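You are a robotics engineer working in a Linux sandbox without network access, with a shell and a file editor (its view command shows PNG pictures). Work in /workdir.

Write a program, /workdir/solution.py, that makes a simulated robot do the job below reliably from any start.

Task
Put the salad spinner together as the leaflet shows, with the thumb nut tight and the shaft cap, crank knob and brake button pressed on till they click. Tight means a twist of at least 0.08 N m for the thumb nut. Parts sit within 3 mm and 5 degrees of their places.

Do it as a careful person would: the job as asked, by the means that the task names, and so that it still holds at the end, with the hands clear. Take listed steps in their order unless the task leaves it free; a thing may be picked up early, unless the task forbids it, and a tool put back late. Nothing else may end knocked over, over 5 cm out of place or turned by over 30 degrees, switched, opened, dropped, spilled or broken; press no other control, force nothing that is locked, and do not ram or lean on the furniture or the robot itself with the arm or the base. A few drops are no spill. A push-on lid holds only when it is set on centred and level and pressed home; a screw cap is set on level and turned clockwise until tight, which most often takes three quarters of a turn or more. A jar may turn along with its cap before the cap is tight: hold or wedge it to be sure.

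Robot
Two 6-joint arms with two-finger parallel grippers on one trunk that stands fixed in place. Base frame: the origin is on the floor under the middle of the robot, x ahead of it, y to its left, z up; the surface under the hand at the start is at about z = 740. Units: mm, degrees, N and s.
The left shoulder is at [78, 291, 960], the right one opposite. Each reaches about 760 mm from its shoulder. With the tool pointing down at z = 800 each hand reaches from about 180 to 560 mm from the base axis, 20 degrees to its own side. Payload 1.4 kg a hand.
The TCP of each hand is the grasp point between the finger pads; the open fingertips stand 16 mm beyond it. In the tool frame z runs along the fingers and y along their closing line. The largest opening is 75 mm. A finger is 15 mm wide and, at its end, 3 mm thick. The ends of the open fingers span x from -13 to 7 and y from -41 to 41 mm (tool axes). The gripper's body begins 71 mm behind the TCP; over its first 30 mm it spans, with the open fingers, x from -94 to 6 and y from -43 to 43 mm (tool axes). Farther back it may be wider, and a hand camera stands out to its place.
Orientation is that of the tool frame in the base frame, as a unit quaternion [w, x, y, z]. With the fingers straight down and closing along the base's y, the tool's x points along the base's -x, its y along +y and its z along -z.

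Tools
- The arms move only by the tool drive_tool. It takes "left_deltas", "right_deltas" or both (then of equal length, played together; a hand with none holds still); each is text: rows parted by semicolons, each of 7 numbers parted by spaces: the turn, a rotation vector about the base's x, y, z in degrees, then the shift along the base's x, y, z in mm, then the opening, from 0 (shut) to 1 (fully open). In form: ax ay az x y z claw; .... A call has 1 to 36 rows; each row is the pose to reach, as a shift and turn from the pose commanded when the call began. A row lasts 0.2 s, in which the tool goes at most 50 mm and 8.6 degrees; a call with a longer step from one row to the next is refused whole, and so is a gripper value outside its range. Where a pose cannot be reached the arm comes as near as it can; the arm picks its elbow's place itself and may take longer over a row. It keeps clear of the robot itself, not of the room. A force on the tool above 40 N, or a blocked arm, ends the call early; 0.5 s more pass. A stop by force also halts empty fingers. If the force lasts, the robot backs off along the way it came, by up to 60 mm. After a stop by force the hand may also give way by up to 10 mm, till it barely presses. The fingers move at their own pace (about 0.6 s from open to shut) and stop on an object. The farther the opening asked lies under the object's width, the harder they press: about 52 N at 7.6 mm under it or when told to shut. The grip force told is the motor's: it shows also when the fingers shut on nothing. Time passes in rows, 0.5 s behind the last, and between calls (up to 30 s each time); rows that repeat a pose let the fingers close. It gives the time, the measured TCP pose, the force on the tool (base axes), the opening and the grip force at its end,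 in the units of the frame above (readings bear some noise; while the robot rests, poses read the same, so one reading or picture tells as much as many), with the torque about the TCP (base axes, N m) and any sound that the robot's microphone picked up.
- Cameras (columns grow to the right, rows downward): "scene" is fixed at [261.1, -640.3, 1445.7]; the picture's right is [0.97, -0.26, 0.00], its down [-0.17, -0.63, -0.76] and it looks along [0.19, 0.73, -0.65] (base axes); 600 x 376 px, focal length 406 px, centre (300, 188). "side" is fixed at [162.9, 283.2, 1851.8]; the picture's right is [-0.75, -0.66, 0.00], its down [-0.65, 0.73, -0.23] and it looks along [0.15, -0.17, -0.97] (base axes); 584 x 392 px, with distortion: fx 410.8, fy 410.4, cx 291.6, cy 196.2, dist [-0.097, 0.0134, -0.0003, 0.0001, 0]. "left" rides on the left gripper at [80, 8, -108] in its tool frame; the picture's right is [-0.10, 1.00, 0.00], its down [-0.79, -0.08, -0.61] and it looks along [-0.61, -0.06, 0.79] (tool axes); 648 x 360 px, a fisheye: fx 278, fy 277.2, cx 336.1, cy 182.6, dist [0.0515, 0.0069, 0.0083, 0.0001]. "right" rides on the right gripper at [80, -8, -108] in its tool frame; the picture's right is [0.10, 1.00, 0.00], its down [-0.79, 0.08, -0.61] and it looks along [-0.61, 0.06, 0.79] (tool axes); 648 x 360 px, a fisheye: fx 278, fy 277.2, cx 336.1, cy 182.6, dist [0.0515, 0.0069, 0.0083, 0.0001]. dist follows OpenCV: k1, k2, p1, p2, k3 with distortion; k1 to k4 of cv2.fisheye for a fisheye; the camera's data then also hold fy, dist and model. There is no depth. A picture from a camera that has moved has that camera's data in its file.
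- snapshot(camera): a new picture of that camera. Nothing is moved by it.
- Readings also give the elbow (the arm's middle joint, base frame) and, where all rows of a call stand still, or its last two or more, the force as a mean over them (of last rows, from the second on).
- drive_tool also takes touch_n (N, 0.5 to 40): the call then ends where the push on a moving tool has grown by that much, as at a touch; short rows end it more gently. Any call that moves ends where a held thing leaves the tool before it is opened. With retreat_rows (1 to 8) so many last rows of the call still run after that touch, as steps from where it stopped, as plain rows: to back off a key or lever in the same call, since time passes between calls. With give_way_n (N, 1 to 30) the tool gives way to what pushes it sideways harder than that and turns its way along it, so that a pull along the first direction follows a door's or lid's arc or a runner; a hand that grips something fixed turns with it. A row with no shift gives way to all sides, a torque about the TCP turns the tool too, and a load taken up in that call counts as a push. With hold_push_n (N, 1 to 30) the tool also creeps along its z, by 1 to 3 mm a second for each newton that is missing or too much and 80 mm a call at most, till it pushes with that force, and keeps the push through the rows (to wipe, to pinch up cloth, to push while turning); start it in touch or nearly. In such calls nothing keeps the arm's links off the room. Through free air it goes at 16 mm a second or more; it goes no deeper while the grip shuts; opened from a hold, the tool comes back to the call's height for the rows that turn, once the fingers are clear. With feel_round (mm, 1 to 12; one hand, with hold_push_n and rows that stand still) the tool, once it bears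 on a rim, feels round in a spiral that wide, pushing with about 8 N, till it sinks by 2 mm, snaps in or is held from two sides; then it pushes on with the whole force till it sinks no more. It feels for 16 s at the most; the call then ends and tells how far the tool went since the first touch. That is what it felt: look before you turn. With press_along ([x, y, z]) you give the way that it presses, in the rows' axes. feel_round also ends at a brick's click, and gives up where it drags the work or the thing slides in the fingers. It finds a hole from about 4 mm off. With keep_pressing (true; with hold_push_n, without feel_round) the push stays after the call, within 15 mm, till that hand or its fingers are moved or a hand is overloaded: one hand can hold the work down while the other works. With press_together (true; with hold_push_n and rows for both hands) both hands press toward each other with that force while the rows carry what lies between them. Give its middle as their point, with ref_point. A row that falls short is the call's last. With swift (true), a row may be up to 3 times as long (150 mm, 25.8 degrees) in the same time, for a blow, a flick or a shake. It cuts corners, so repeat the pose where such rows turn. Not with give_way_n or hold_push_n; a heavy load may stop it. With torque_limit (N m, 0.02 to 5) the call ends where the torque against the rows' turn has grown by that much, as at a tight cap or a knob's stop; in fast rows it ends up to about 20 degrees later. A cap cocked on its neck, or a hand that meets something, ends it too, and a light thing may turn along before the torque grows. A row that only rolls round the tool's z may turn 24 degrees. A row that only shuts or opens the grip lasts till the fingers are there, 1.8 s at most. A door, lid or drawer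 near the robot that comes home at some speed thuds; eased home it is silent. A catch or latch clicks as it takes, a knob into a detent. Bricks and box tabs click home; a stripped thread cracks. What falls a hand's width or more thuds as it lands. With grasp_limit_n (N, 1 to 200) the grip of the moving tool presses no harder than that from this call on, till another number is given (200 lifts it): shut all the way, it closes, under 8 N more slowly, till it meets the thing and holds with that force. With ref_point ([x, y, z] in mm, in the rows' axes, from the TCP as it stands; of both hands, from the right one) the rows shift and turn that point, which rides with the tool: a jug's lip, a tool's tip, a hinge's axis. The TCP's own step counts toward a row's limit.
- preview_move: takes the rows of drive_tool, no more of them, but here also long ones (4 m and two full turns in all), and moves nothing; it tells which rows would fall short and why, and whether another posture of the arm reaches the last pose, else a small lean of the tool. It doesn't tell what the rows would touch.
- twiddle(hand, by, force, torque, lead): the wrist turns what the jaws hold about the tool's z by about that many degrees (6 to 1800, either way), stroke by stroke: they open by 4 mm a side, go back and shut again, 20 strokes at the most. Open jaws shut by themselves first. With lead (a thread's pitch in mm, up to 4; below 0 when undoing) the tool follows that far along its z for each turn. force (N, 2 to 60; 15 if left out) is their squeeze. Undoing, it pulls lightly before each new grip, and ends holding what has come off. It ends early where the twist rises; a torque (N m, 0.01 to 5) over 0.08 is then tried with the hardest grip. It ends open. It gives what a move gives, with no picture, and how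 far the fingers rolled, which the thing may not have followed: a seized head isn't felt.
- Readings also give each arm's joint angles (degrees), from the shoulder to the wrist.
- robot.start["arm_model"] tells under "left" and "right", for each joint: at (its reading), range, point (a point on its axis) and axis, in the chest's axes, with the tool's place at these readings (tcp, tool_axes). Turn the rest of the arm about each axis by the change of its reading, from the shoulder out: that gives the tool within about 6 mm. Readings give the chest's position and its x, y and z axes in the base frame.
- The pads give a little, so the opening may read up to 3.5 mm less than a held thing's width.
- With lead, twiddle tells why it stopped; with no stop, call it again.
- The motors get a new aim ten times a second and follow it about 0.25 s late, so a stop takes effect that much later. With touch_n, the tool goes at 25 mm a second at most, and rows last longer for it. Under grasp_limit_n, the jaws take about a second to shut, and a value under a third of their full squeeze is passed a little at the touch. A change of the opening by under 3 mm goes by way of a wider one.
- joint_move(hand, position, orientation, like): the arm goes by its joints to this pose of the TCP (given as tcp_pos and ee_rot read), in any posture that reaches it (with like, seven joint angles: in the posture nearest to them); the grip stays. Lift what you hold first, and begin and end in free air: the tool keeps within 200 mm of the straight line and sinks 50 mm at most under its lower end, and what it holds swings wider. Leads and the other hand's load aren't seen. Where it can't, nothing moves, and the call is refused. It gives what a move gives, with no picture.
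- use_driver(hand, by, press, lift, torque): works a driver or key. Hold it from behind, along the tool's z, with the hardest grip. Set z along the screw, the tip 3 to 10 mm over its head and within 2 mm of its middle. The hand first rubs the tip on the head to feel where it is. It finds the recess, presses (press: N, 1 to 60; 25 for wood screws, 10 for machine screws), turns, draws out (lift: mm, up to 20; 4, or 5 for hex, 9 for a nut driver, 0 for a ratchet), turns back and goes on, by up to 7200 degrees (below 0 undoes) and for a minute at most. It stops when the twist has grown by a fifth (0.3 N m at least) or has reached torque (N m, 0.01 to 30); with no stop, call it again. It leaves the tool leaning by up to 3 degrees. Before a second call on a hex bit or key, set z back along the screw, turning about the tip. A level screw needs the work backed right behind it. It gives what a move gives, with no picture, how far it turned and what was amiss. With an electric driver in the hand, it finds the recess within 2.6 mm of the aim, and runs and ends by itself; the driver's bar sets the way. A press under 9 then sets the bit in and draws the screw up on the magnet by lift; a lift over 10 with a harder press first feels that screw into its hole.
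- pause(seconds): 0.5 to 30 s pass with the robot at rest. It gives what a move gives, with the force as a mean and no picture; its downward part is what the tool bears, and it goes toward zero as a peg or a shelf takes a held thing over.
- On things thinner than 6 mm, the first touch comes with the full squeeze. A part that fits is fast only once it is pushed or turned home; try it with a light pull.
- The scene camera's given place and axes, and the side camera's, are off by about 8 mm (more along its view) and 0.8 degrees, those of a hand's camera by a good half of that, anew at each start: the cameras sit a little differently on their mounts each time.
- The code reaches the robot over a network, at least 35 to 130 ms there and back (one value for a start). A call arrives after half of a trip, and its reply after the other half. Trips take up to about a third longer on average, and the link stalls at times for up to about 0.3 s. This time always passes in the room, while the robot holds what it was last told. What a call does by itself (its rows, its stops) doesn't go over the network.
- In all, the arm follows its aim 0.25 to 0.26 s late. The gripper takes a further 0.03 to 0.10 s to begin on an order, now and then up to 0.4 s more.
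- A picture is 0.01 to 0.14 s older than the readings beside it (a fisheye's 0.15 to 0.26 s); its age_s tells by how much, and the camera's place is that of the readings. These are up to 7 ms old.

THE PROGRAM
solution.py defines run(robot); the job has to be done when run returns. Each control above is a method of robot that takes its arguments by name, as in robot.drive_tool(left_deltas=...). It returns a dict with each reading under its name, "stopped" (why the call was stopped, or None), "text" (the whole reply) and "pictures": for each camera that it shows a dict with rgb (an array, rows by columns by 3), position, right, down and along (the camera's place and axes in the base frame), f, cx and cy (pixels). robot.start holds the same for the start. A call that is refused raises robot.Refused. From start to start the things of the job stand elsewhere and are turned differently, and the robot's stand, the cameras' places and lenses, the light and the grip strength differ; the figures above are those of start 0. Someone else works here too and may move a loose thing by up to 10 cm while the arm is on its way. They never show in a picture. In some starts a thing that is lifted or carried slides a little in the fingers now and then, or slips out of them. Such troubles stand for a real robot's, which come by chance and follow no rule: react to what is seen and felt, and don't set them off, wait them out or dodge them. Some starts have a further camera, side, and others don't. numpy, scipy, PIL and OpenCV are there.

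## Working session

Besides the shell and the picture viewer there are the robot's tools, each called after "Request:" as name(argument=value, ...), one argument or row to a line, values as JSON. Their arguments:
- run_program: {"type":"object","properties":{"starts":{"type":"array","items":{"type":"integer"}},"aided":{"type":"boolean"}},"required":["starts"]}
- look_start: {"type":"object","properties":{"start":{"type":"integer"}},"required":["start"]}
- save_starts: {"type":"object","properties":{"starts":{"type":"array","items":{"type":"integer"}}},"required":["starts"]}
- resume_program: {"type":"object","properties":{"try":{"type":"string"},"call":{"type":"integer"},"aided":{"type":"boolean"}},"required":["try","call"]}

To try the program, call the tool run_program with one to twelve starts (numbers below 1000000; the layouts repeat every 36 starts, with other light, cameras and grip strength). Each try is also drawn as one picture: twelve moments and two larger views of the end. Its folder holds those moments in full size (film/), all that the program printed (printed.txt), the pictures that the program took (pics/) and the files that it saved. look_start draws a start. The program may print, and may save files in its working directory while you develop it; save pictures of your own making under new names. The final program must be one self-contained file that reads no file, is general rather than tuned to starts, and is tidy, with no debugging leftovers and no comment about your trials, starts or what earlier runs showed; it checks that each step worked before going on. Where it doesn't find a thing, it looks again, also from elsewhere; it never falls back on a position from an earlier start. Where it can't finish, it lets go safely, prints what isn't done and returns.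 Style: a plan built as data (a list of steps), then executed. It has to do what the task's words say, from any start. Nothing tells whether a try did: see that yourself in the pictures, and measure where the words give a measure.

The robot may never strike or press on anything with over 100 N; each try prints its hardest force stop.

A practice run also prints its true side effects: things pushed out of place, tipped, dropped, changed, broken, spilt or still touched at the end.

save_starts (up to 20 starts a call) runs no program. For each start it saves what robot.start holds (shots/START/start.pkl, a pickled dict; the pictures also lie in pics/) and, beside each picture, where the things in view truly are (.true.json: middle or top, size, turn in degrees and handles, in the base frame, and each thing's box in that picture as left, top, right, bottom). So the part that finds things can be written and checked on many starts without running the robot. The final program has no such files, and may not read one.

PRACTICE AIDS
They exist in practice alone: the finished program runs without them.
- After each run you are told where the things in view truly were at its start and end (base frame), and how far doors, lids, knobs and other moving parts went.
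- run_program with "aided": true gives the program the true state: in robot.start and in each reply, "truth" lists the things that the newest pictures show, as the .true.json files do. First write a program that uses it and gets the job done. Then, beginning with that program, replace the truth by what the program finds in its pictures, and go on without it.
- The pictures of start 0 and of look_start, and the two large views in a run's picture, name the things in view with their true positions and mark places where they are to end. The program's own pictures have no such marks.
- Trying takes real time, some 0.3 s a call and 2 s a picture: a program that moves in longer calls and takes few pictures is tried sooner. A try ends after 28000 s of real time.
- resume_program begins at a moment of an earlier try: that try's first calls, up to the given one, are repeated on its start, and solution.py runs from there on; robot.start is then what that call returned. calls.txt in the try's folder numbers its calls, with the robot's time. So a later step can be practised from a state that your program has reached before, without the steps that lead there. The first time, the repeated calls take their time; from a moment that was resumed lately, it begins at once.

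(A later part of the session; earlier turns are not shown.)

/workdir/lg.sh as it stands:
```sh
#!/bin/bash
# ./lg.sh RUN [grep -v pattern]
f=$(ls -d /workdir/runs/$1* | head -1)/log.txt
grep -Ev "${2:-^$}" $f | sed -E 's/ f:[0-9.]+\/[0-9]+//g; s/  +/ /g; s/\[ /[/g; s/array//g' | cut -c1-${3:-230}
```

Request:
run_program(
  starts=[97],
)

```text
start 97: the program ran to its end; ended at 1191 s after 555 calls; force stops 0; side effects: none; picture: runs/038_start97/film.png
truly, at the start (base frame, mm): spinner basket middle [507.0, 217.0, 790.0], turned -90.0 degrees; drive disc middle [332.0, 432.0, 770.0], turned -151.0 degrees; spinner lid middle [487.0, -223.0, 773.0], turned -90.0 degrees; small gear middle [274.0, 182.0, 753.0], turned -19.0 degrees; crank wheel middle [326.0, -439.0, 759.0], turned 141.0 degrees; shaft cap middle [258.0, 225.0, 750.0], turned 97.0 degrees; thumb nut middle [283.0, -243.0, 760.0], turned 45.0 degrees; crank knob middle [346.0, -271.0, 768.0], turned 84.0 degrees; brake button middle [352.0, 239.0, 759.0], turned -7.0 degrees; spinner bowl middle [492.0, 12.0, 799.0], turned -90.0 degrees; spinner board middle [447.0, 12.0, 759.0], turned -90.0 degrees
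truly, at the end (base frame, mm): spinner basket middle [492.0, 10.0, 798.0], turned -114.0 degrees; drive disc middle [491.0, 10.0, 850.0], turned 111.0 degrees; spinner lid middle [492.0, 10.0, 860.0], turned -92.0 degrees; small gear middle [491.0, 10.0, 856.0], turned -128.0 degrees; crank wheel middle [490.0, -35.0, 863.0], turned -131.0 degrees; shaft cap middle [491.0, 10.0, 871.0], turned -57.0 degrees; thumb nut middle [490.0, -35.0, 880.0], turned 50.0 degrees; crank knob middle [475.0, -54.0, 877.0], turned 171.0 degrees; brake button middle [432.0, 13.0, 857.0], turned -32.0 degrees; green napkin middle [400.0, 683.0, 760.0], its own corners [[421.0, 668.0, 740.0], [383.0, 562.0, 741.0], [446.0, 643.0, 751.0], [382.0, 827.0, 741.0]], 18% lying open
gear: the right arm did not get through
The salad spinner is put together.
calls 555 pics 118 real 1777s
```

```bash
cd /workdir; ./lg.sh 038 "update|settled|checkpoint|search|watch|stroke |in hand|pin " 200 | head -120
```

```text
[26 50s] calibrated board:0.86/597 lid:0.84/1563 disc:0.83/609 basket:0.70/926 bowl:0.88/1248
[26 52s] choose wheel 0.40 lead 0.39
[26 53s] choose gear 0.50 lead 0.47
[26 54s] choose cap 0.49 lead 0.49
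[26 55s] choose nut 0.88 lead 0.88
[26 56s] choose knob 0.81 lead 0.81
[26 57s] choose button 0.91 lead 0.91
[26 57s] lid E[489.6 -225.2 773.4] y-90 t0.3 
[26 57s] disc E[335.9 432.8 772.4] y0 t8.0 
[26 57s] basket E[511. 216.2 789.8] y0 t0.3 
[26 57s] bowl E[495.5 10.9 799.8] y-0 t0.2 
[26 57s] board E[450.3 10.9 765. ] y-0 t0.0 
[26 57s] wheel E[327.1 -439.4 763.4] y0 t0.5 
[26 57s] gear E[278.4 182.2 757.2] y16 t0.2 
[26 57s] cap E[260.7 227.2 748.4] y0 t0.3 
[26 57s] nut E[285.3 -243.9 760.3] y-0 t0.3 
[26 57s] knob E[348.2 -272.1 768. ] y-0 t0.6 
[26 57s] button E[355.2 240.3 759.5] y0 t0.1 
[26 57s] move basket left last cost 0.86 site (0, 0, 42) pick [10. 41. 92. 28. 88. -5.] pitch 24 goal [495. 11. 761.] [33. 54. 66. 41. 88. -6.] pitch 24 tilt 0 yaw -23
[35 85s] fingers 0 20.20 tool [506.6 217. 803.5]
[36 87s] took basket E[507.7 215.6 834.7] y0 t1.2 w 20.20
[49 133s] press 3 {} off [-0.2 -0.1 0.2] F [0.1, 0.9, 2.4] w 20.20 
[54 144s] choose basket 0.74 lead 0.74
[54 144s] checked bowl basket E[494.8 11.1 798.5] y-23 t0.1 
[54 144s] move disc left last cost 2.74 site (0, 0, 18) pick [-25. 19. 135. 11. 96. 34.] pitch 20 goal [495. 11. 829.] [32. 51. 60. 49. 88. -5.] pitch 24 tilt 0 yaw -98
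[63 173s] fingers 0 10.90 tool [331.8 429.7 780.1]
[64 176s] took disc E[334.9 432.9 824.7] y0 t7.8 w 10.90
[76 224s] press 3 {} off [-0.3 -0.9 0.5] F [0.6, -1.2, 2.1] w 10.90 
[81 235s] choose disc 0.65 lead 0.65
[81 235s] checked bowl disc E[496.1 11.1 850.3] y-98 t0.1 
[81 235s] move lid right last cost 5.15 site (-45.9, 0.0, 20) pick [18. 33. 112. 3. 99. 15.] pitch 31 goal [496. 11. 839.] [44. 51. 57. 44. 108. 32.] pitch 31 tilt 0 yaw -83
[90 261s] fingers 0 15.30 tool [484.4 -180.1 780.9]
[91 264s] took lid E[487.5 -226.1 812. ] y-90 t0.8 w 15.30
[104 310s] press 3 {} off [0.2 1.1 -1. ] F [1.9, 1.8, 3.0] w 15.30 
[109 319s] choose lid 0.77 lead 0.77
[109 319s] checked bowl lid E[494.5 12. 860.7] y-81 t0.1 
[118 343s] choose gear 0.77 lead 0.06
[122 358s] choose gear 0.80 lead 0.39
[122 358s] located gear E[276.9 182.1 754.5] y-176 t44.0 
[122 358s] move gear right last cost 11.00 site (0, 0, 7.5) pick [71. 56. 72. 39. 89. -102.] pitch 11 goal [495. 11. 851.] [37. 33. 95. 8. 95. 6.] pitch 42 tilt 0 yaw 44
[129 380s] reply ["right hand out of reach, approached as far as the arm can: row 12 (row 12: the arm would meet the robot's body; short by 4.0 mm and 0.0 degrees)"]
[129 380s] TROUBLE the right arm did not get through
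[129 383s] move gear left relay cost 11.44 site (0, 0, 7.5) pick [23. 27. 127. 32. 90. 26.] pitch 1 goal [322. 67. 758.] [54. 58. 77. 69. 111. -44.] pitch 28 tilt 17 yaw 79
[142 416s] fingers 0 28.40 tool [277.9 178.1 769.6]
[143 419s] took gear E[278.8 176.1 797.1] y-176 t44.4 w 28.40
[154 443s] choose gear 0.76 lead 0.37
[154 443s] located gear E[323.9 72.9 758.5] y4 t0.1 
[154 443s] move gear left last cost 3.17 site (0, 0, 7.5) pick [39. 26. 128. 7. 89. -2.] pitch 24 goal [495. 11. 851.] [32. 52. 57. 53. 85. -13.] pitch 24 tilt 0 yaw -1
[161 460s] fingers 0 28.00 tool [321.9 75.2 770.6]
[162 462s] took gear E[327.2 71.9 791.4] y4 t0.4 w 28.00
[175 502s] press 3 {} off [0.9 -1.3 -0.4] F [-0.1, 0.1, 2.5] w 28.00 
[180 512s] choose gear 0.76 lead 0.76
[180 512s] checked disc gear E[495.9 10.7 857.4] y0 t0.4 
[187 529s] choose cap 0.84 lead 0.52
[187 529s] hole cap 2 0.01 axis [0.99 0.1 0.02]
[191 539s] turned over cap
[191 539s] hole cap 3 0.99 axis [-0.99 -0.11 -0.02]
[191 539s] located cap E[260.5 225.1 751.3] y3 t90.9 
[191 540s] move cap left relay cost 82.96 site (0, 0, 8) pick [14. 28. 129. 34. 88. 19.] pitch 7 goal [319. 26. 763.] [50. 54. 77. 62. 95. -27.] pitch 10 tilt 88 yaw 104
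[194 549s] hole cap 4 1.07 axis [-0.99 -0.11 -0.01]
[198 557s] fingers 0 19.10 tool [260.6 226.6 760.4]
[199 559s] took cap E[262.2 225.8 787.6] y2 t91.3 w 19.10
[208 587s] choose cap 0.79 lead 0.41
[208 588s] hole cap 2 0.38 axis [-0.23 0.97 0. ]
[212 597s] hole cap 3 0.67 axis [-0.22 0.97 -0. ]
[219 616s] hole cap 4 1.51 axis [-0.23 0.97 -0. ]
[219 616s] located cap E[315.8 34.8 763.2] y-49 t90.1 
[219 619s] move cap left relay cost 10.80 site (0, 0, 8) pick [38. 26. 132. -5. 67. -34.] pitch 38 goal [316. 31. 758.] [58. 62. 69. 73. 111. -45.] pitch 28 tilt 24 yaw 74
[225 640s] hole cap 5 1.72 axis [-0.23 0.97 0. ]
[230 651s] fingers 0 19.00 tool [313.3 40.3 772. ]
[231 654s] took cap E[315.4 32.8 801.6] y-30 t90.3 w 19.00
[242 682s] choose cap 0.81 lead 0.34
[242 682s] hole cap 2 2.15 axis [-0. 0. 1.]
[242 682s] located cap E[316.1 30.7 761. ] y0 t0.3 
[242 682s] move cap left last cost 2.25 site (0, 0, 8) pick [45. 29. 122. 9. 90. -1.] pitch 24 goal [496. 11. 864.] [33. 51. 54. 55. 91. 1.] pitch 24 tilt 0 yaw 14
[245 692s] hole cap 3 2.44 axis [0. -0. 1.]
[249 700s] fingers 0 19.00 tool [313.3 31.6 771.4]
[250 703s] took cap E[317.7 27. 799.1] y-0 t0.3 w 19.00
[262 743s] press 3 {} off [0.2 -0.5 0.7] F [0.7, -1.1, 3.6] w 19.00 
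[264 759s] reply ['heard: snap']
[264 759s] press 14 {'ff': 1} off [-0.8 1. -0.4] F [-0.1, 0.8, -0.6] w 19.00 
[268 765s] choose cap 0.77 lead 0.76
[268 766s] checked disc cap E[496.7 11. 871.8] y14 t0.5 
[277 784s] choose wheel 0.76 lead 0.71
[277 784s] located wheel E[328.7 -439.9 758.7] y142 t12.7 
[277 784s] move wheel right last cost 2.71 site (0, 0, 18) pick [-34. 25. 124. 23. 89. 35.] pitch 5 goal [503. -35. 852.] [31. 53. 50. 60. 90. 1.] pitch 16 tilt 0 yaw -120
[283 797s] fingers 0 17.10 tool [328.8 -442.4 776. ]
[284 799s] took wheel E[330.1 -441.1 796.2] y141 t12.5 w 17.10
[297 835s] press 3 {} off [-1. 0.5 -1.1] F [3.1, 1.2, 3.2] w 17.10 
[302 844s] choose wheel 0.76 lead 0.75
[302 844s] checked lid wheel E[503. -35.1 863.6] y-120 t0.2 
[309 861s] choose nut 0.84 lead 0.39
[309 861s] hole nut 2 2.29 axis [-0. 0. 1.]
[309 861s] located nut E[287. -243.7 760.2] y0 t0.3 
[309 861s] move nut left last cost 2.20 site (0, 0, 8.5) pick [67. 66. 54. 33. 93. 5.] pitch 31 goal [503. -35. 873.] [36. 52. 53. 49. 85. -9.] pitch 31 tilt 0 yaw 15
[316 877s] hole nut 3 2.77 axis [0. 0. 1.]
[320 885s] fingers 0 22.80 tool [284. -241.5 770.7]
[321 887s] took nut E[285.8 -247.6 796.5] y-0 t0.5 w 22.80
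[335 922s] press 3 {} off [-0.3 0.3 5.7] F [0.5, 0.0, 3.3] w 22.80 
[340 932s] choose nut 0.71 lead 0.72
[340 932s] checked lid nut E[504.5 -35. 886. ] y16 t0.3 
[340 932s] strokes left 20.71 (96, 'pitch 47')
[340 932s] strokes right 16.20 (120, 'pitch 24')
[350 950s] fingers 0 22.90 tool [505.2 -37.8 895.8]
[352 969s] press 6 {'torque_limit': 0.2} turn off [-0.4 0.6 5.3] F [1.8, 0.4, 7.9] w 22.90 
[358 984s] fingers 0 23.00 tool [504.7 -38.7 896.3]
[360 1000s] press 6 {'torque_limit': 0.2} turn off [-0.6 0.4 5.3] F [-3.5, -3.4, 5.7] w 23.00 
[366 1018s] fingers 0 23.20 tool [503.9 -39.4 893.5]
[368 1039s] press 6 {'torque_limit': 0.2} turn off [-0.5 0.5 4.9] F [0.8, -0.7, 7.5] w 23.20 
[374 1053s] fingers 0 23.00 tool [503.3 -37.8 891.5]
[376 1075s] press 6 {'torque_limit': 0.2} turn off [-0.5 0.6 4.5] F [2.5, 1.5, 8.2] w 23.00 
[382 1094s] fingers 0 23.00 tool [503.1 -38.6 895.2]
[384 1116s] press 6 {'torque_limit': 0.2} turn off [-0.4 0.6 4.2] F [-2.6, -1.8, 5.8] w 23.00 
[390 1133s] fingers 0 22.80 tool [503.2 -39.1 896.3]
[392 1158s] press 6 {'torque_limit': 0.2} turn off [-0.4 0.6 3.6] F [-3.3, -2.8, 6.5] w 22.80 
[398 1174s] fingers 0 22.60 tool [502.5 -39. 890.4]
[400 1192s] press 6 {'torque_limit': 0.2} turn off [-0.4 0.6 3.2] F [-4.6, -3.0, 6.4] w 22.60 
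[406 1214s] fingers 0 22.80 tool [502.5 -38.7 895. ]
[408 1238s] press 6 {'torque_limit': 0.2} turn off [-0.3 0.6 2.7] F [-5.0, -3.1, 7.0] w 23.10 
[414 1255s] fingers 0 23.00 tool [502.3 -39.4 890.4]
```

View /workdir/runs/038_start97/film.png

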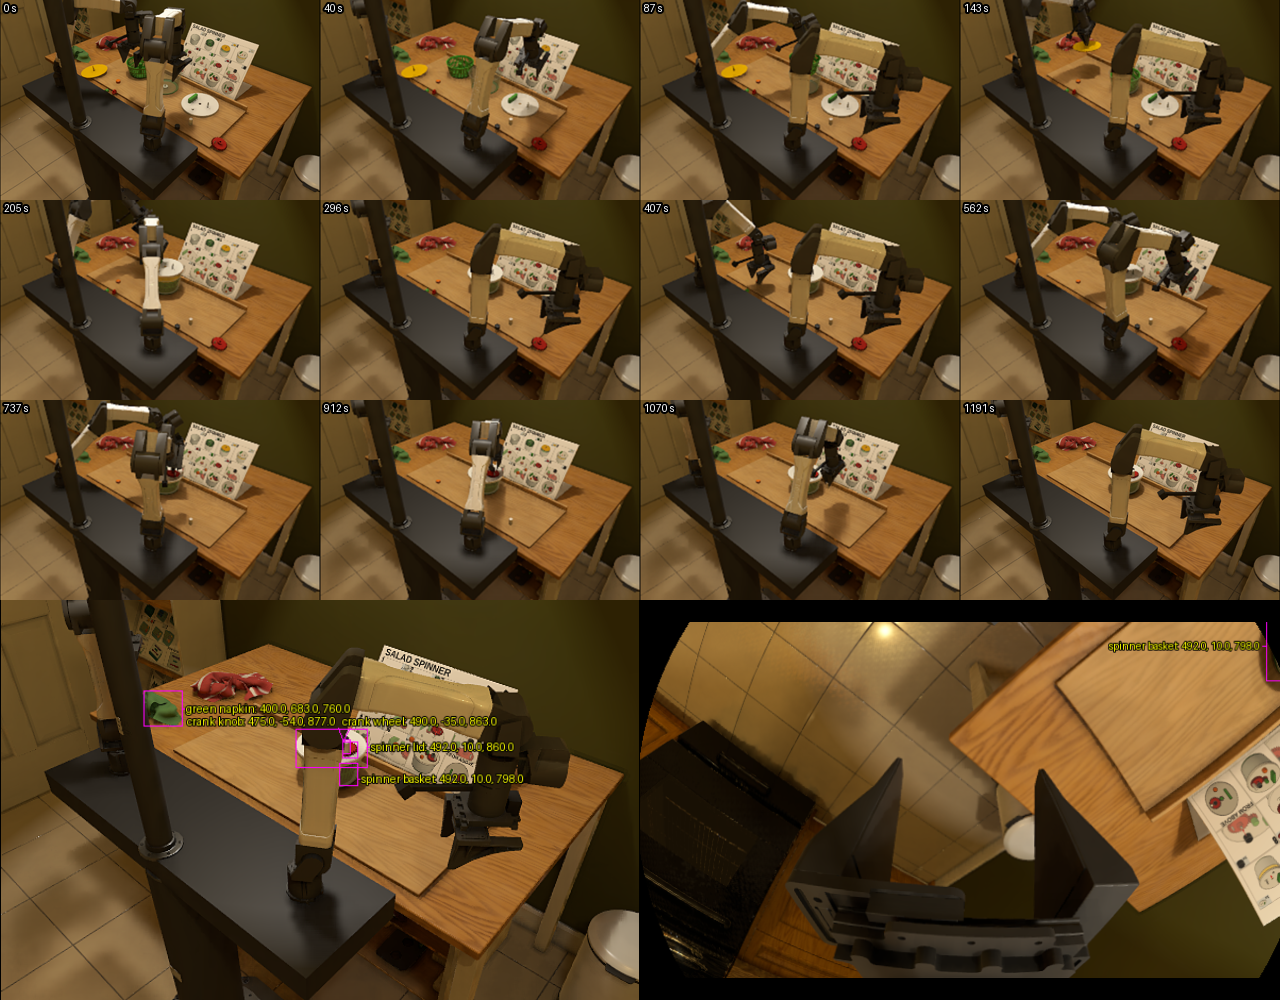

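```bash
cd /workdir; ./lg.sh 038 "update|settled|checkpoint|search|watch|in hand|pin |fingers|press 6" 190 | tail -48
```

```text
[321 887s] took nut E[285.8 -247.6 796.5] y-0 t0.5 w 22.80
[335 922s] press 3 {} off [-0.3 0.3 5.7] F [0.5, 0.0, 3.3] w 22.80 
[340 932s] choose nut 0.71 lead 0.72
[340 932s] checked lid nut E[504.5 -35. 886. ] y16 t0.3 
[340 932s] strokes left 20.71 (96, 'pitch 47')
[340 932s] strokes right 16.20 (120, 'pitch 24')
[354 974s] stroke 149.96 False above 5.28 nut E[503.2 -34.5 885.6] y15 t0.3 lid E[497.1 10.8 860.7] y-82 t0.3 T [0.0, -0.01]
[362 1005s] stroke 149.58 False above 5.27 nut E[501.8 -35. 885.5] y13 t0.6 lid E[497.5 10.6 860.8] y-84 t0.5 T [0.02, 0.03]
[370 1042s] stroke 149.87 False above 4.95 nut E[501.2 -34.9 885.1] y13 t0.7 lid E[496.9 10.7 860.7] y-84 t0.5 T [0.04, 0.0]
[378 1084s] stroke 149.71 False above 4.54 nut E[502.2 -34.4 884.5] y15 t0.9 lid E[496.2 11.1 860.6] y-82 t0.5 T [0.01, -0.01]
[386 1120s] stroke 149.32 False above 4.17 nut E[500.7 -35.4 884.2] y13 t0.9 lid E[496.3 10.3 860.6] y-84 t0.5 T [0.02, 0.02]
[394 1164s] stroke 149.72 False above 3.61 nut E[500.8 -35.3 883.6] y13 t0.9 lid E[496.4 10.3 860.6] y-84 t0.5 T [-0.01, 0.05]
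[402 1199s] stroke 149.56 False above 3.17 nut E[500.1 -34.8 883.2] y12 t0.9 lid E[496.1 10.8 860.5] y-85 t0.4 T [0.0, 0.02]
[410 1244s] stroke 149.62 False above 2.73 nut E[500.8 -35.3 882.7] y13 t1.0 lid E[495.8 10.2 860.5] y-84 t0.5 T [-0.01, -0.02]
[418 1291s] stroke 150.04 False above 2.37 nut E[500.8 -35.9 882.3] y12 t1.0 lid E[496.8 9.7 860.5] y-85 t0.4 T [0.03, 0.02]
[426 1323s] stroke 149.75 False above 1.83 nut E[499.1 -35.9 881.8] y9 t1.0 lid E[497.1 9.8 860.5] y-87 t0.4 T [-0.01, -0.01]
[434 1361s] stroke 149.80 False above 1.41 nut E[499.3 -35.6 881.3] y11 t1.0 lid E[496.4 10.1 860.5] y-86 t0.5 T [0.03, -0.04]
[442 1393s] stroke 149.64 False above 0.94 nut E[499.7 -35.3 880.9] y12 t1.0 lid E[496. 10.4 860.5] y-85 t0.4 T [0.0, 0.01]
[450 1430s] stroke 149.95 False above 0.58 nut E[499.4 -36. 880.6] y11 t1.0 lid E[496.4 9.7 860.5] y-86 t0.4 T [-0.01, -0.02]
[458 1469s] stroke 149.51 False above 0.10 nut E[499.1 -35.7 880.2] y10 t1.0 lid E[496.3 10.1 860.6] y-87 t0.4 T [-0.04, -0.03]
[464 1498s] reply ['stopped in row 10 (right hand): the torque grew by the amount asked; the commanded pose is now the measured one']
[466 1502s] stroke 68.36 True above -0.30 nut E[497.5 -36. 879.7] y9 t1.0 lid E[496.1 9.8 860.6] y-88 t0.5 T [0.03, -0.02]
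[471 1522s] reply ['stopped in row 3 (right hand): the torque grew by the amount asked; the commanded pose is now the measured one']
[471 1522s] press 9 {'torque_limit': 0.25} turn off [-0.3 0.7 -0.5] F [-2.8, -0.9, 0.0] w 23.50 
[473 1528s] stroke 16.09 True above -0.47 nut E[492.6 -35.1 879.7] y4 t0.8 lid E[495.2 10.6 860.6] y-93 t0.3 T [-0.01, 0.0]
[485 1557s] choose knob 0.75 lead 0.37
[485 1557s] hole knob 2 2.40 axis [-0. -0. 1.]
[485 1557s] located knob E[350. -271.5 767.8] y-0 t0.1 
[485 1557s] move knob right last cost 1.41 site (0, 0, 20) pick [7. 17. 135. 17. 102. 50.] pitch 16 goal [477. -54. 862.] [31. 43. 64. 55. 86. -11.] pitch 16 tilt 0 yaw 87
[489 1570s] hole knob 3 3.40 axis [-0. -0. 1.]
[494 1581s] took knob E[351.2 -270.6 808.2] y-0 t0.4 w 17.00
[507 1631s] reply ['heard: snap']
[507 1631s] press 3 {} off [1. 1.4 -1.6] F [1.2, 1.1, 5.6] w 17.00 
[512 1644s] choose knob 0.78 lead 0.78
[512 1644s] checked wheel knob E[477.3 -54.9 878. ] y86 t0.4 
[520 1663s] choose button 0.81 lead 0.38
[520 1663s] hole button 2 1.82 axis [-0.01 -0. 1. ]
[520 1663s] located button E[354.1 239.3 759.8] y-0 t0.5 
[520 1664s] move button left last cost 2.94 site (0, 0, 7.5) pick [12. 23. 130. 15. 89. -4.] pitch 16 goal [436. 12. 851.] [37. 46. 65. 57. 89. -4.] pitch 16 tilt 0 yaw -25
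[523 1671s] hole button 3 2.58 axis [-0.01 -0. 1. ]
[528 1683s] took button E[357.2 238.5 794.7] y0 t1.0 w 24.80
[543 1732s] press 3 {} off [-0.6 -0.7 2. ] F [0.6, 0.6, 3.9] w 24.80 
[545 1748s] reply ['heard: snap']
[545 1748s] press 14 {'ff': 1} off [0.3 0.9 0.7] F [-2.7, 1.3, -0.6] w 24.80 
[549 1760s] choose button 0.81 lead 0.81
[549 1760s] checked lid button E[436.2 13. 857.9] y-25 t0.2 
[549 1760s] clearing
[555 1777s] END pics 118 cpu 105.57
```

Request:
run_program(
  starts=[92,85,100],
)

```text
start 92: the program ran to its end; ended at 1920 s after 964 calls; force stops 0; side effects: none; picture: runs/039_start92/film.png
truly, at the start (base frame, mm): spinner basket middle [557.0, 217.0, 790.0], turned -90.0 degrees; drive disc middle [419.0, 354.0, 773.0], turned -90.0 degrees; spinner lid middle [537.0, -223.0, 773.0], turned -90.0 degrees; small gear middle [386.0, -48.0, 758.0], turned 36.0 degrees; crank wheel middle [411.0, -442.0, 759.0], turned 81.0 degrees; shaft cap middle [315.0, 247.0, 748.0], turned -117.0 degrees; thumb nut middle [298.0, -414.0, 748.0], turned 144.0 degrees; crank knob middle [348.0, -180.0, 768.0], turned -43.0 degrees; brake button middle [373.0, 236.0, 759.0], turned -137.0 degrees; spinner board middle [497.0, 12.0, 759.0], turned -90.0 degrees; spinner bowl middle [542.0, 12.0, 799.0], turned -90.0 degrees
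truly, at the end (base frame, mm): spinner basket middle [573.0, -25.0, 798.0], turned -128.0 degrees; drive disc middle [574.0, -29.0, 854.0], turned -102.0 degrees; spinner lid middle [574.0, -30.0, 865.0], turned -125.0 degrees; small gear middle [574.0, -29.0, 861.0], turned -163.0 degrees; crank wheel middle [548.0, -68.0, 866.0], turned 111.0 degrees; shaft cap middle [574.0, -30.0, 875.0], turned -153.0 degrees; thumb nut middle [549.0, -69.0, 888.0], turned 129.0 degrees; crank knob middle [348.0, -180.0, 768.0], turned -43.0 degrees; brake button middle [373.0, 236.0, 759.0], turned -137.0 degrees; green napkin middle [450.0, 683.0, 760.0], its own corners [[471.0, 668.0, 740.0], [433.0, 562.0, 741.0], [496.0, 643.0, 751.0], [432.0, 826.0, 741.0]], 18% lying open
basket: the robot refused a move: row 1 steps farther than a row can; nothing moved
nut: the seat is not where it was
nut: the nut does not go down
nut: the nut was not found
nut: the bowl was not found
nut: the bowl was not found
nut: the bowl was not found
nut: the bowl was not found
nut: the bowl was not found
nut: the bowl was not found
nut: the bowl was not found
Stopped: the nut could not be brought home. Not done: nut, knob, button
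calls 964 pics 297 real 2918s

start 85: the program ran to its end; ended at 1292 s after 616 calls; force stops 0; side effects: none; picture: runs/039_start85/film.png
truly, at the start (base frame, mm): spinner basket middle [457.0, 217.0, 790.0], turned -90.0 degrees; drive disc middle [319.0, 354.0, 773.0], turned -90.0 degrees; spinner lid middle [426.0, -288.0, 773.0], turned 92.0 degrees; small gear middle [225.0, 77.0, 754.0], turned 114.0 degrees; crank wheel middle [260.0, -111.0, 764.0], turned -23.0 degrees; shaft cap middle [280.0, 80.0, 760.0], turned 28.0 degrees; thumb nut middle [275.0, -447.0, 748.0], turned -62.0 degrees; crank knob middle [235.0, -222.0, 768.0], turned 41.0 degrees; brake button middle [288.0, -264.0, 759.0], turned 167.0 degrees; spinner bowl middle [442.0, 12.0, 799.0], turned -90.0 degrees; spinner board middle [397.0, 12.0, 759.0], turned -90.0 degrees
truly, at the end (base frame, mm): spinner basket middle [444.0, 12.0, 798.0], turned -102.0 degrees; drive disc middle [443.0, 12.0, 850.0], turned -125.0 degrees; spinner lid middle [442.0, 12.0, 860.0], turned 140.0 degrees; small gear middle [443.0, 12.0, 856.0], turned 179.0 degrees; crank wheel middle [407.0, 41.0, 863.0], turned -96.0 degrees; shaft cap middle [443.0, 12.0, 871.0], turned 9.0 degrees; thumb nut middle [407.0, 41.0, 880.0], turned 114.0 degrees; crank knob middle [404.0, 17.0, 877.0], turned 54.0 degrees; brake button middle [480.0, 58.0, 857.0], turned 140.0 degrees; green napkin middle [349.0, 683.0, 760.0], its own corners [[371.0, 668.0, 740.0], [333.0, 563.0, 741.0], [396.0, 643.0, 751.0], [332.0, 827.0, 741.0]], 18% lying open
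button: the button does not go on
The salad spinner is put together.
calls 616 pics 132 real 2452s

start 100: the program ran to its end; ended at 317 s after 150 calls; force stops 0; side effects: sp pinion is still touched; picture: runs/039_start100/film.png
truly, at the start (base frame, mm): spinner basket middle [607.0, 217.0, 790.0], turned -90.0 degrees; drive disc middle [426.0, 421.0, 771.0], turned -163.0 degrees; spinner lid middle [589.0, -339.0, 773.0], turned -10.0 degrees; small gear middle [439.0, 77.0, 758.0], turned 83.0 degrees; crank wheel middle [518.0, -124.0, 764.0], turned -91.0 degrees; shaft cap middle [357.0, -127.0, 748.0], turned -55.0 degrees; thumb nut middle [365.0, -190.0, 752.0], turned 79.0 degrees; crank knob middle [421.0, -388.0, 768.0], turned 100.0 degrees; brake button middle [343.0, 64.0, 747.0], turned 64.0 degrees; green napkin middle [500.0, 683.0, 760.0], its own corners [[521.0, 668.0, 740.0], [483.0, 562.0, 741.0], [546.0, 643.0, 751.0], [482.0, 826.0, 741.0]], 18% lying open; spinner board middle [547.0, 12.0, 759.0], turned -90.0 degrees; spinner bowl middle [592.0, 12.0, 799.0], turned -90.0 degrees
truly, at the end (base frame, mm): spinner basket middle [592.0, 11.0, 798.0], turned -98.0 degrees; drive disc middle [592.0, 11.0, 850.0], turned 113.0 degrees; spinner lid middle [593.0, 12.0, 860.0], turned 112.0 degrees; small gear middle [492.0, 2.0, 788.0], turned 78.0 degrees; crank wheel middle [518.0, -124.0, 764.0], turned -91.0 degrees; shaft cap middle [357.0, -127.0, 748.0], turned -55.0 degrees; thumb nut middle [365.0, -190.0, 752.0], turned 79.0 degrees; crank knob middle [421.0, -388.0, 768.0], turned 100.0 degrees; brake button middle [343.0, 64.0, 747.0], turned 64.0 degrees; spinner board middle [547.0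, 12.0, 759.0], turned -90.0 degrees; spinner bowl middle [592.0, 12.0, 799.0], turned -90.0 degrees; spinner leaflet middle [866.0, 140.0, 873.0], turned -89.0 degrees; green napkin middle [500.0, 683.0, 760.0], its own corners [[521.0, 668.0, 740.0], [483.0, 562.0, 741.0], [546.0, 643.0, 751.0], [482.0, 826.0, 741.0]], 18% lying open
gear: the gear does not lie as it seemed
gear: no free way for the right arm
gear: no free way for the right arm
gear: no free way for the right arm
gear: no free way for the right arm
gear: no free way for the right arm
gear: no free way for the right arm
gear: no free way for the right arm
gear: no free way for the right arm
gear: no free way for the right arm
gear: no free way for the right arm
gear: no free way for the right arm
Stopped: the gear could not be brought home. Not done: gear, cap, wheel, nut, knob, button
While clearing the hands: no free way for the right arm
Traceback (most recent call last):
  File "solution.py", line 2328, in run
    try: (EXPERIMENT or final_run)(P)
         ~~~~~~~~~~~~~~~~~~~~~~~~~^^^
  File "solution.py", line 2205, in run
    builder.clear_hands()
    ~~~~~~~~~~~~~~~~~~~^^
  File "solution.py", line 2239, in g
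    r=f(self,*a,**k)
  File "solution.py", line 2190, in clear_hands
    action()
    ~~~~~~^^
  File "solution.py", line 1642, in park
    self.travel(arm, stand(arm.side, *PARK), alone=False)
    ~~~~~~~~~~~^^^^^^^^^^^^^^^^^^^^^^^^^^^^^^^^^^^^^^^^^^
  File "solution.py", line 1636, in travel
    path = Room(arm, self.other(arm)).route(goal, max(arm.width, opening), load)
  File "solution.py", line 1412, in route
    raise Trouble(f'no free way for the {self.arm.side} arm')
          ~~~~~~~^^^^^^^^^^^^^^^^^^^^^^^^^^^^^^^^^^^^^^^^^^^^
  File "solution.py", line 2310, in trouble
    if D.troubles>MAXT: raise RuntimeError('too many troubles')
                        ^^^^^^^^^^^^^^^^^^^^^^^^^^^^^^^^^^^^^^^
RuntimeError: too many troubles
calls 150 pics 39 real 425s
```

```bash
cd /workdir; cat lg.sh; grep -v "settled" runs/039_start100/log.txt | cut -c1-220 | tail -42
```

```text
#!/bin/bash
# ./lg.sh RUN [grep -v pattern]
f=$(ls -d /workdir/runs/$1* | head -1)/log.txt
grep -Ev "${2:-^$}" $f | sed -E 's/ f:[0-9.]+\/[0-9]+//g; s/  +/ /g; s/\[ /[/g; s/array//g' | cut -c1-${3:-230}
[150 424s] TROUBLE the gear could not be brought home
[150 424s] clearing
[150 424s] Traceback (most recent call last):
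  File "solution.py", line 2200, in run
    builder.carry_out(left[0])
    ~~~~~~~~~~~~~~~~~^^^^^^^^^
  File "solution.py", line 2287, in guarded
    try: return co(B,s)
                ~~^^^^^
  File "solution.py", line 2239, in g
    r=f(self,*a,**k)
  File "solution.py", line 2185, in carry_out
    raise Trouble(f'the {step.part} could not be brought home')
<run_path>.Trouble: the gear could not be brought home

[150 425s] TROUBLE no free way for the right arm
[150 425s] TROUBLE no free way for the right arm
Traceback (most recent call last):
  File "solution.py", line 2328, in run
    try: (EXPERIMENT or final_run)(P)
         ~~~~~~~~~~~~~~~~~~~~~~~~~^^^
  File "solution.py", line 2205, in run
    builder.clear_hands()
    ~~~~~~~~~~~~~~~~~~~^^
  File "solution.py", line 2239, in g
    r=f(self,*a,**k)
  File "solution.py", line 2190, in clear_hands
    action()
    ~~~~~~^^
  File "solution.py", line 1642, in park
    self.travel(arm, stand(arm.side, *PARK), alone=False)
    ~~~~~~~~~~~^^^^^^^^^^^^^^^^^^^^^^^^^^^^^^^^^^^^^^^^^^
  File "solution.py", line 1636, in travel
    path = Room(arm, self.other(arm)).route(goal, max(arm.width, opening), load)
  File "solution.py", line 1412, in route
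    raise Trouble(f'no free way for the {self.arm.side} arm')
          ~~~~~~~^^^^^^^^^^^^^^^^^^^^^^^^^^^^^^^^^^^^^^^^^^^^
  File "solution.py", line 2310, in trouble
    if D.troubles>MAXT: raise RuntimeError('too many troubles')
                        ^^^^^^^^^^^^^^^^^^^^^^^^^^^^^^^^^^^^^^^
RuntimeError: too many troubles
[150 425s] END pics 39 cpu 33.75
```

```bash
cd /workdir; grep -n "TROUBLE\|REFUSED\|checkpoint" runs/039_start92/log.txt | cut -c1-160; grep -n "checkpoint nut" -A175 runs/039_start92/log.txt | grep -v "settled\|fingers 0" | cut -c1-200 | sed 's/  */ /g' | tail -130
```

```text
29:[24 62s] == checkpoint basket call 24
38:[40 103s] REFUSED drive_tool row 1 steps farther than a row can; nothing moved
39:[40 103s] TROUBLE the robot refused a move: row 1 steps farther than a row can; nothing moved
64:[86 216s] == checkpoint disc call 86
80:[115 304s] == checkpoint lid call 115
96:[143 392s] == checkpoint gear call 143
120:[184 517s] == checkpoint cap call 184
145:[219 649s] == checkpoint wheel call 219
168:[256 771s] == checkpoint nut call 256
214:[330 1007s] == checkpoint tighten call 330
224:[345 1099s] TROUBLE the seat is not where it was
233:[357 1158s] == checkpoint tighten call 357
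242:[374 1261s] TROUBLE the nut does not go down
269:[430 1442s] TROUBLE the nut was not found
302:[507 1650s] TROUBLE the bowl was not found
334:[582 1858s] TROUBLE the bowl was not found
366:[654 2032s] TROUBLE the bowl was not found
397:[729 2258s] TROUBLE the bowl was not found
428:[804 2460s] TROUBLE the bowl was not found
458:[877 2660s] TROUBLE the bowl was not found
488:[960 2905s] TROUBLE the bowl was not found
489:[960 2905s] TROUBLE the nut could not be brought home
210-[325 995s] press 3 {} off [0.2 0.6 5.2] F [2.4, 1.4, 3.6] w 23.10 
211-[330 1006s] update ['r', 'l'] lid:0.81/297 board:0.87/55 wheel:0.72/205 gear:0.75/56 cap:0.80/75 f:0.75/31 f:0.64/31 f:0.82/31 f:0.71/31
212-[330 1007s] choose nut 0.73 lead 0.74
213-[330 1007s] checked lid nut E[532.5 -35.1 885.5] y44 t0.2 
214-[330 1007s] == checkpoint tighten call 330
215-[330 1007s] strokes left 21.12 (96, 'pitch 51')
216-[330 1007s] strokes right 17.44 (120, 'pitch 42')
217-[334 1019s] update ['r'] lid:0.85/129 board:0.75/11 wheel:0.69/86 gear:0.69/19 cap:0.76/30 nut:0.72/47 f:0.66/31 f:0.67/31
220-[342 1088s] press 6 {'torque_limit': 0.2} turn off [0.4 0.4 5.3] F [5.6, 2.1, 1.6] w 23.10 
221-[344 1096s] stroke 150.45 False above 5.28 nut E[540.2 -35. 885.3] y53 t0.5 lid E[538.8 10.8 860.3] y-89 t0.2 T [-0.02, -0.01]
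222-[345 1099s] search lid 1 [(0.41, array([517., 34., 752.])), (0.19, array([673., 109., 752.]))]
223-[345 1099s] update ['r'] board:0.78/20 f:0.54/19 f:0.57/31
224-[345 1099s] TROUBLE the seat is not where it was
225-[350 1133s] update ['r'] board:0.81/45 f:0.78/31 f:0.76/31
226-[350 1133s] search lid 1 [(0.31, array([505., 16., 752.])), (0.3, array([655., -89., 752.]))]
227-[357 1157s] update ['l'] board:0.81/39 f:0.75/21 f:0.82/31
228-[357 1158s] search lid 2 [(0.3, array([565., -23., 752.])), (0.24, array([661., -92., 752.]))]
229-[357 1158s] search lid 1 [(0.39, array([565., -23., 752.])), (0.14, array([679., 10., 752.]))]
230-[357 1158s] search lid 2 [(0.3, array([566., -22., 752.])), (0.0, array([ 407., -181., 752.]))]
231-[357 1158s] choose bowl 0.00 lead 0.59
232-[357 1158s] located bowl E[569.9 -19.2 800.3] y-0 t0.7 
233-[357 1158s] == checkpoint tighten call 357
234-[357 1158s] strokes left 23.57 (84, 'pitch 51')
235-[357 1158s] strokes right 17.83 (108, 'pitch 31')
236-[364 1185s] update ['r'] lid:0.64/136 basket:0.08/9 board:0.59/11 wheel:0.20/82 gear:0.74/16 cap:0.68/19 nut:0.26/47 f:0.73/31 f:0.62/31
239-[371 1250s] press 6 {'torque_limit': 0.2} turn off [0.6 0.3 4.8] F [3.5, 2.6, -0.2] w 22.90 
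240-[373 1258s] stroke 133.95 False above 4.82 nut E[535. -48. 887.5] y2 t1.6 lid E[569.2 -18.3 861.9] y-140 t1.3 T [-0.01, 0.0]
241-[374 1261s] update ['r'] lid:0.15/127 basket:0.00/8 board:0.76/13 wheel:0.25/90 gear:0.14/20 cap:0.07/28 nut:0.19/39 f:0.64/9 f:0.61/31
242-[374 1261s] TROUBLE the nut does not go down
243-[381 1297s] update ['r', 'r'] lid:0.38/271 basket:0.02/33 board:0.82/99 wheel:0.14/165 gear:0.52/38 cap:0.59/55 f:0.73/62 f:0.67/62
244-[381 1297s] choose nut 0.18 lead 0.18
245-[381 1297s] checked None nut E[536. -38.6 882.5] y-12 t8.2 
246-[383 1304s] update ['r'] lid:0.38/137 board:0.87/46 wheel:0.08/92 gear:0.01/16 cap:0.48/22 f:0.75/31 f:0.71/31
247-[391 1331s] update ['l'] lid:0.19/139 board:0.70/28 wheel:0.14/103 gear:0.40/26 cap:0.56/40 f:0.76/31 f:0.78/31
248-[391 1331s] search nut 2 [(0.56, array([569., -39., 852.])), (0.35, array([542., -48., 864.]))]
249-[391 1331s] search nut 2 [(0.57, array([574., -37., 852.])), (0.4, array([550., -52., 864.]))]
250-[391 1332s] choose nut 0.37 lead 0.02
251-[398 1354s] update ['r'] lid:0.27/142 basket:0.38/9 board:0.75/37 wheel:0.18/110 cap:0.72/26 f:0.79/31 f:0.68/31
252-[398 1354s] search nut 3 [(0.41, array([545., -42., 864.])), (0.27, array([566., 6., 852.]))]
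253-[401 1362s] update ['r'] lid:0.48/150 wheel:0.20/107 gear:0.33/11 cap:0.59/15 f:0.67/31 f:0.71/31
254-[401 1362s] search nut 3 [(0.4, array([566., 6., 852.])), (0.34, array([542., -42., 864.]))]
255-[404 1369s] search lid 1 [(0.31, array([669., -50., 752.])), (0.22, array([549., -41., 752.]))]
256-[404 1369s] update ['r'] board:0.61/49 f:0.79/31 f:0.82/31
257-[404 1369s] search nut 3 [(0.31, array([620., 57., 752.])), (0.3, array([ 614., -132., 752.]))]
258-[404 1369s] search nut 1 [(0.45, array([524., 27., 752.])), (0.39, array([575., 42., 752.]))]
259-[406 1379s] update ['r'] board:0.71/38 f:0.79/31 f:0.74/31
260-[406 1379s] search nut 3 [(0.43, array([593., -63., 850.])), (0.3, array([506., 33., 752.]))]
261-[406 1379s] search nut 1 [(0.35, array([629., 114., 752.])), (0.32, array([458., 108., 752.]))]
262-[408 1390s] update ['r'] board:0.88/37 f:0.80/31 f:0.78/31
263-[408 1391s] search nut 3 [(0.29, array([644., 132., 752.])), (0.26, array([503., -69., 752.]))]
264-[410 1395s] update ['r'] board:0.86/30 f:0.77/31 f:0.70/31
265-[410 1396s] search nut 3 [(0.28, array([596., -81., 850.])), (0.27, array([494., -66., 752.]))]
266-[410 1396s] search nut 1 [(0.35, array([ 584., -102., 752.])), (0.31, array([500., -84., 752.]))]
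267-[430 1441s] update ['l', 'l', 'l', 'l', 'r', 'r', 'r', 'r'] board:0.92/319 f:0.87/124 f:0.86/124 f:0.84/124 f:0.83/124
268-[430 1442s] search nut 8 [(0.37, array([590., -61., 850.])), (0.28, array([491., -55., 752.]))]
269-[430 1442s] TROUBLE the nut was not found
270-[433 1449s] update ['r'] board:0.66/7 f:0.79/31 f:0.70/31
271-[433 1449s] search lid 1 [(0.27, array([679., -71., 752.])), (0.17, array([523., 13., 752.]))]
272-[433 1449s] search lid 1 [(0.27, array([679., -71., 752.])), (0.17, array([523., 13., 752.]))]
273-[435 1454s] update ['r'] board:0.71/11 f:0.73/31 f:0.67/31
274-[435 1454s] search lid 2 [(0.28, array([676., -68., 752.])), (0.17, array([523., 19., 752.]))]
275-[435 1454s] search lid 1 [(0.25, array([670., -68., 752.])), (0.12, array([523., 22., 752.]))]
276-[460 1516s] update ['l', 'l', 'l', 'l', 'l', 'r', 'r', 'r', 'r', 'r'] board:0.91/509 f:0.89/155 f:0.87/155 f:0.80/155 f:0.83/155
277-[460 1517s] search lid 10 [(0.38, array([565., -29., 752.])), (0.23, array([ 658., -107., 752.]))]
278-[466 1536s] update ['l'] board:0.83/43 f:0.81/31 f:0.84/31
279-[466 1536s] search lid 3 [(0.28, array([506., 31., 752.])), (0.24, array([674., -68., 752.]))]
280-[466 1536s] search lid 1 [(0.32, array([563., -35., 752.])), (0.22, array([680., -11., 752.]))]
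281-[473 1556s] update ['r'] board:0.84/48 f:0.80/31 f:0.75/31
282-[473 1556s] search lid 3 [(0.28, array([491., 25., 752.])), (0.27, array([665., -83., 752.]))]
283-[473 1556s] search lid 1 [(0.38, array([ 650., -101., 752.])), (0.28, array([488., 19., 752.]))]
284-[480 1580s] update ['l'] board:0.68/17 f:0.77/31 f:0.67/31
285-[480 1581s] search lid 3 [(0.27, array([503., 31., 752.])), (0.22, array([659., -92., 752.]))]
286-[480 1581s] search lid 1 [(0.19, array([653., -32., 752.])), (0.16, array([551., -92., 752.]))]
287-[482 1585s] update ['l'] board:0.85/30 f:0.78/31 f:0.73/31
288-[482 1585s] search lid 3 [(0.24, array([503., 34., 752.])), (0.24, array([665., -83., 752.]))]
289-[482 1585s] search lid 1 [(0.25, array([680., -23., 752.])), (0.2, array([563., -41., 752.]))]
290-[501 1634s] update ['l', 'l', 'l', 'l', 'r', 'r', 'r', 'r'] board:0.93/323 f:0.87/124 f:0.85/124 f:0.84/124 f:0.83/124
291-[501 1635s] search lid 8 [(0.32, array([565., -29., 752.])), (0.22, array([ 652., -110., 752.]))]
292-[503 1641s] update ['r'] board:0.73/8 f:0.74/31 f:0.80/31
293-[503 1641s] search lid 3 [(0.29, array([502., 19., 752.])), (0.22, array([667., -92., 752.]))]
294-[503 1641s] search lid 1 [(0.36, array([ 661., -101., 752.])), (0.29, array([502., 19., 752.]))]
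295-[505 1645s] update ['r'] board:0.45/9 f:0.74/31 f:0.65/31
296-[505 1646s] search lid 3 [(0.28, array([671., -71., 752.])), (0.25, array([515., 19., 752.]))]
297-[505 1646s] search lid 1 [(0.26, array([668., -71., 752.])), (0.13, array([ 680., -215., 752.]))]
298-[507 1649s] update ['r'] board:0.71/10 f:0.71/31 f:0.73/31
299-[507 1649s] search lid 3 [(0.32, array([668., -74., 752.])), (0.25, array([515., 19., 752.]))]
300-[507 1649s] search lid 2 [(0.31, array([667., -78., 752.])), (0.0, array([ 505., -258., 752.]))]
301-[507 1650s] choose bowl 0.00 lead 0.12
302-[507 1650s] TROUBLE the bowl was not found
303-[510 1656s] update ['r'] board:0.88/44 f:0.76/31 f:0.74/31
304-[510 1656s] search lid 1 [(0.39, array([665., -80., 752.])), (0.26, array([560., -26., 752.]))]
305-[512 1664s] update ['r'] f:0.70/31 f:0.74/31
306-[512 1664s] search lid 2 [(0.27, array([665., -83., 752.])), (0.24, array([518., 7., 752.]))]
307-[512 1664s] search lid 1 [(0.13, array([ 644., -110., 752.])), (0.09, array([542., 49., 752.]))]
308-[520 1699s] update ['l'] board:0.81/34 f:0.75/31 f:0.82/31
309-[520 1699s] search lid 3 [(0.27, array([665., -80., 752.])), (0.24, array([518., 7., 752.]))]
310-[520 1699s] search lid 1 [(0.3, array([677., -17., 752.])), (0.1, array([554., -86., 752.]))]
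311-[543 1767s] update ['l', 'l', 'l', 'l', 'l', 'r', 'r', 'r', 'r', 'r'] board:0.88/511 f:0.89/155 f:0.87/155 f:0.80/155 f:0.84/155
312-[543 1768s] search lid 10 [(0.38, array([565., -26., 752.])), (0.22, array([673., -74., 752.]))]
313-[545 1772s] update ['r'] board:0.88/48 f:0.81/31 f:0.72/31
314-[545 1772s] search lid 3 [(0.25, array([487., 34., 752.])), (0.25, array([664., -83., 752.]))]
315-[545 1772s] search lid 1 [(0.35, array([661., -86., 752.])), (0.27, array([559., -26., 752.]))]
316-[548 1779s] update ['r'] f:0.73/31 f:0.73/31
317-[548 1779s] search lid 3 [(0.31, array([665., -80., 752.])), (0.24, array([521., 10., 752.]))]
318-[548 1779s] search lid 2 [(0.32, array([667., -81., 752.])), (0.0, array([ 505., -243., 752.]))]
319-[548 1780s] choose bowl 0.00 lead 0.09
320-[555 1799s] update ['l'] board:0.07/7 f:0.78/31 f:0.69/31
321-[555 1799s] search lid 3 [(0.26, array([668., -80., 752.])), (0.24, array([521., 10., 752.]))]
322-[555 1799s] search lid 1 [(0.17, array([680., 37., 752.])), (0.14, array([542., -92., 752.]))]
323-[557 1803s] update ['l'] board:0.85/30 f:0.76/31 f:0.68/31
324-[557 1803s] search lid 3 [(0.18, array([674., -71., 752.])), (0.16, array([536., -83., 752.]))]
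325-[557 1803s] search lid 1 [(0.27, array([563., -38., 752.])), (0.23, array([680., -20., 752.]))]
326-[576 1842s] update ['l', 'l', 'l', 'l', 'r', 'r', 'r', 'r'] board:0.92/322 f:0.87/124 f:0.85/124 f:0.84/124 f:0.83/124
327-[576 1843s] search lid 8 [(0.32, array([565., -29., 752.])), (0.22, array([ 652., -110., 752.]))]
328-[579 1850s] update ['r'] board:0.85/48 f:0.82/31 f:0.74/31
329-[579 1850s] search lid 3 [(0.24, array([478., 4., 752.])), (0.22, array([667., -71., 752.]))]
330-[579 1850s] search lid 1 [(0.35, array([661., -80., 752.])), (0.27, array([559., -20., 752.]))]
331-[582 1858s] update ['r'] f:0.72/31 f:0.68/31
332-[582 1858s] search lid 3 [(0.29, array([668., -71., 752.])), (0.22, array([557., -29., 752.]))]
333-[582 1858s] search lid 1 [(0.25, array([ 656., -107., 752.])), (0.15, array([557., 67., 752.]))]
334-[582 1858s] TROUBLE the bowl was not found
335-[585 1864s] update ['r'] board:0.87/44 f:0.80/31 f:0.76/31
336-[585 1864s] search lid 1 [(0.39, array([662., -83., 752.])), (0.27, array([518., 13., 752.]))]
337-[593 1886s] update ['l'] board:0.68/15 f:0.79/31 f:0.63/31
338-[593 1886s] search lid 2 [(0.3, array([662., -86., 752.])), (0.27, array([518., 13., 752.]))]
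339-[593 1886s] search lid 1 [(0.2, array([548., -95., 752.])), (0.18, array([680., 55., 752.]))]
340-[595 1890s] update ['l'] board:0.83/35 f:0.80/31 f:0.79/31
341-[595 1890s] search lid 3 [(0.27, array([518., 13., 752.])), (0.27, array([665., -77., 752.]))]
342-[595 1890s] search lid 1 [(0.25, array([665., -23., 752.])), (0.15, array([551., -89., 752.]))]
343-[618 1946s] update ['l', 'l', 'l', 'l', 'l', 'r', 'r', 'r', 'r', 'r'] board:0.88/509 f:0.89/155 f:0.87/155 f:0.81/155 f:0.83/155
```

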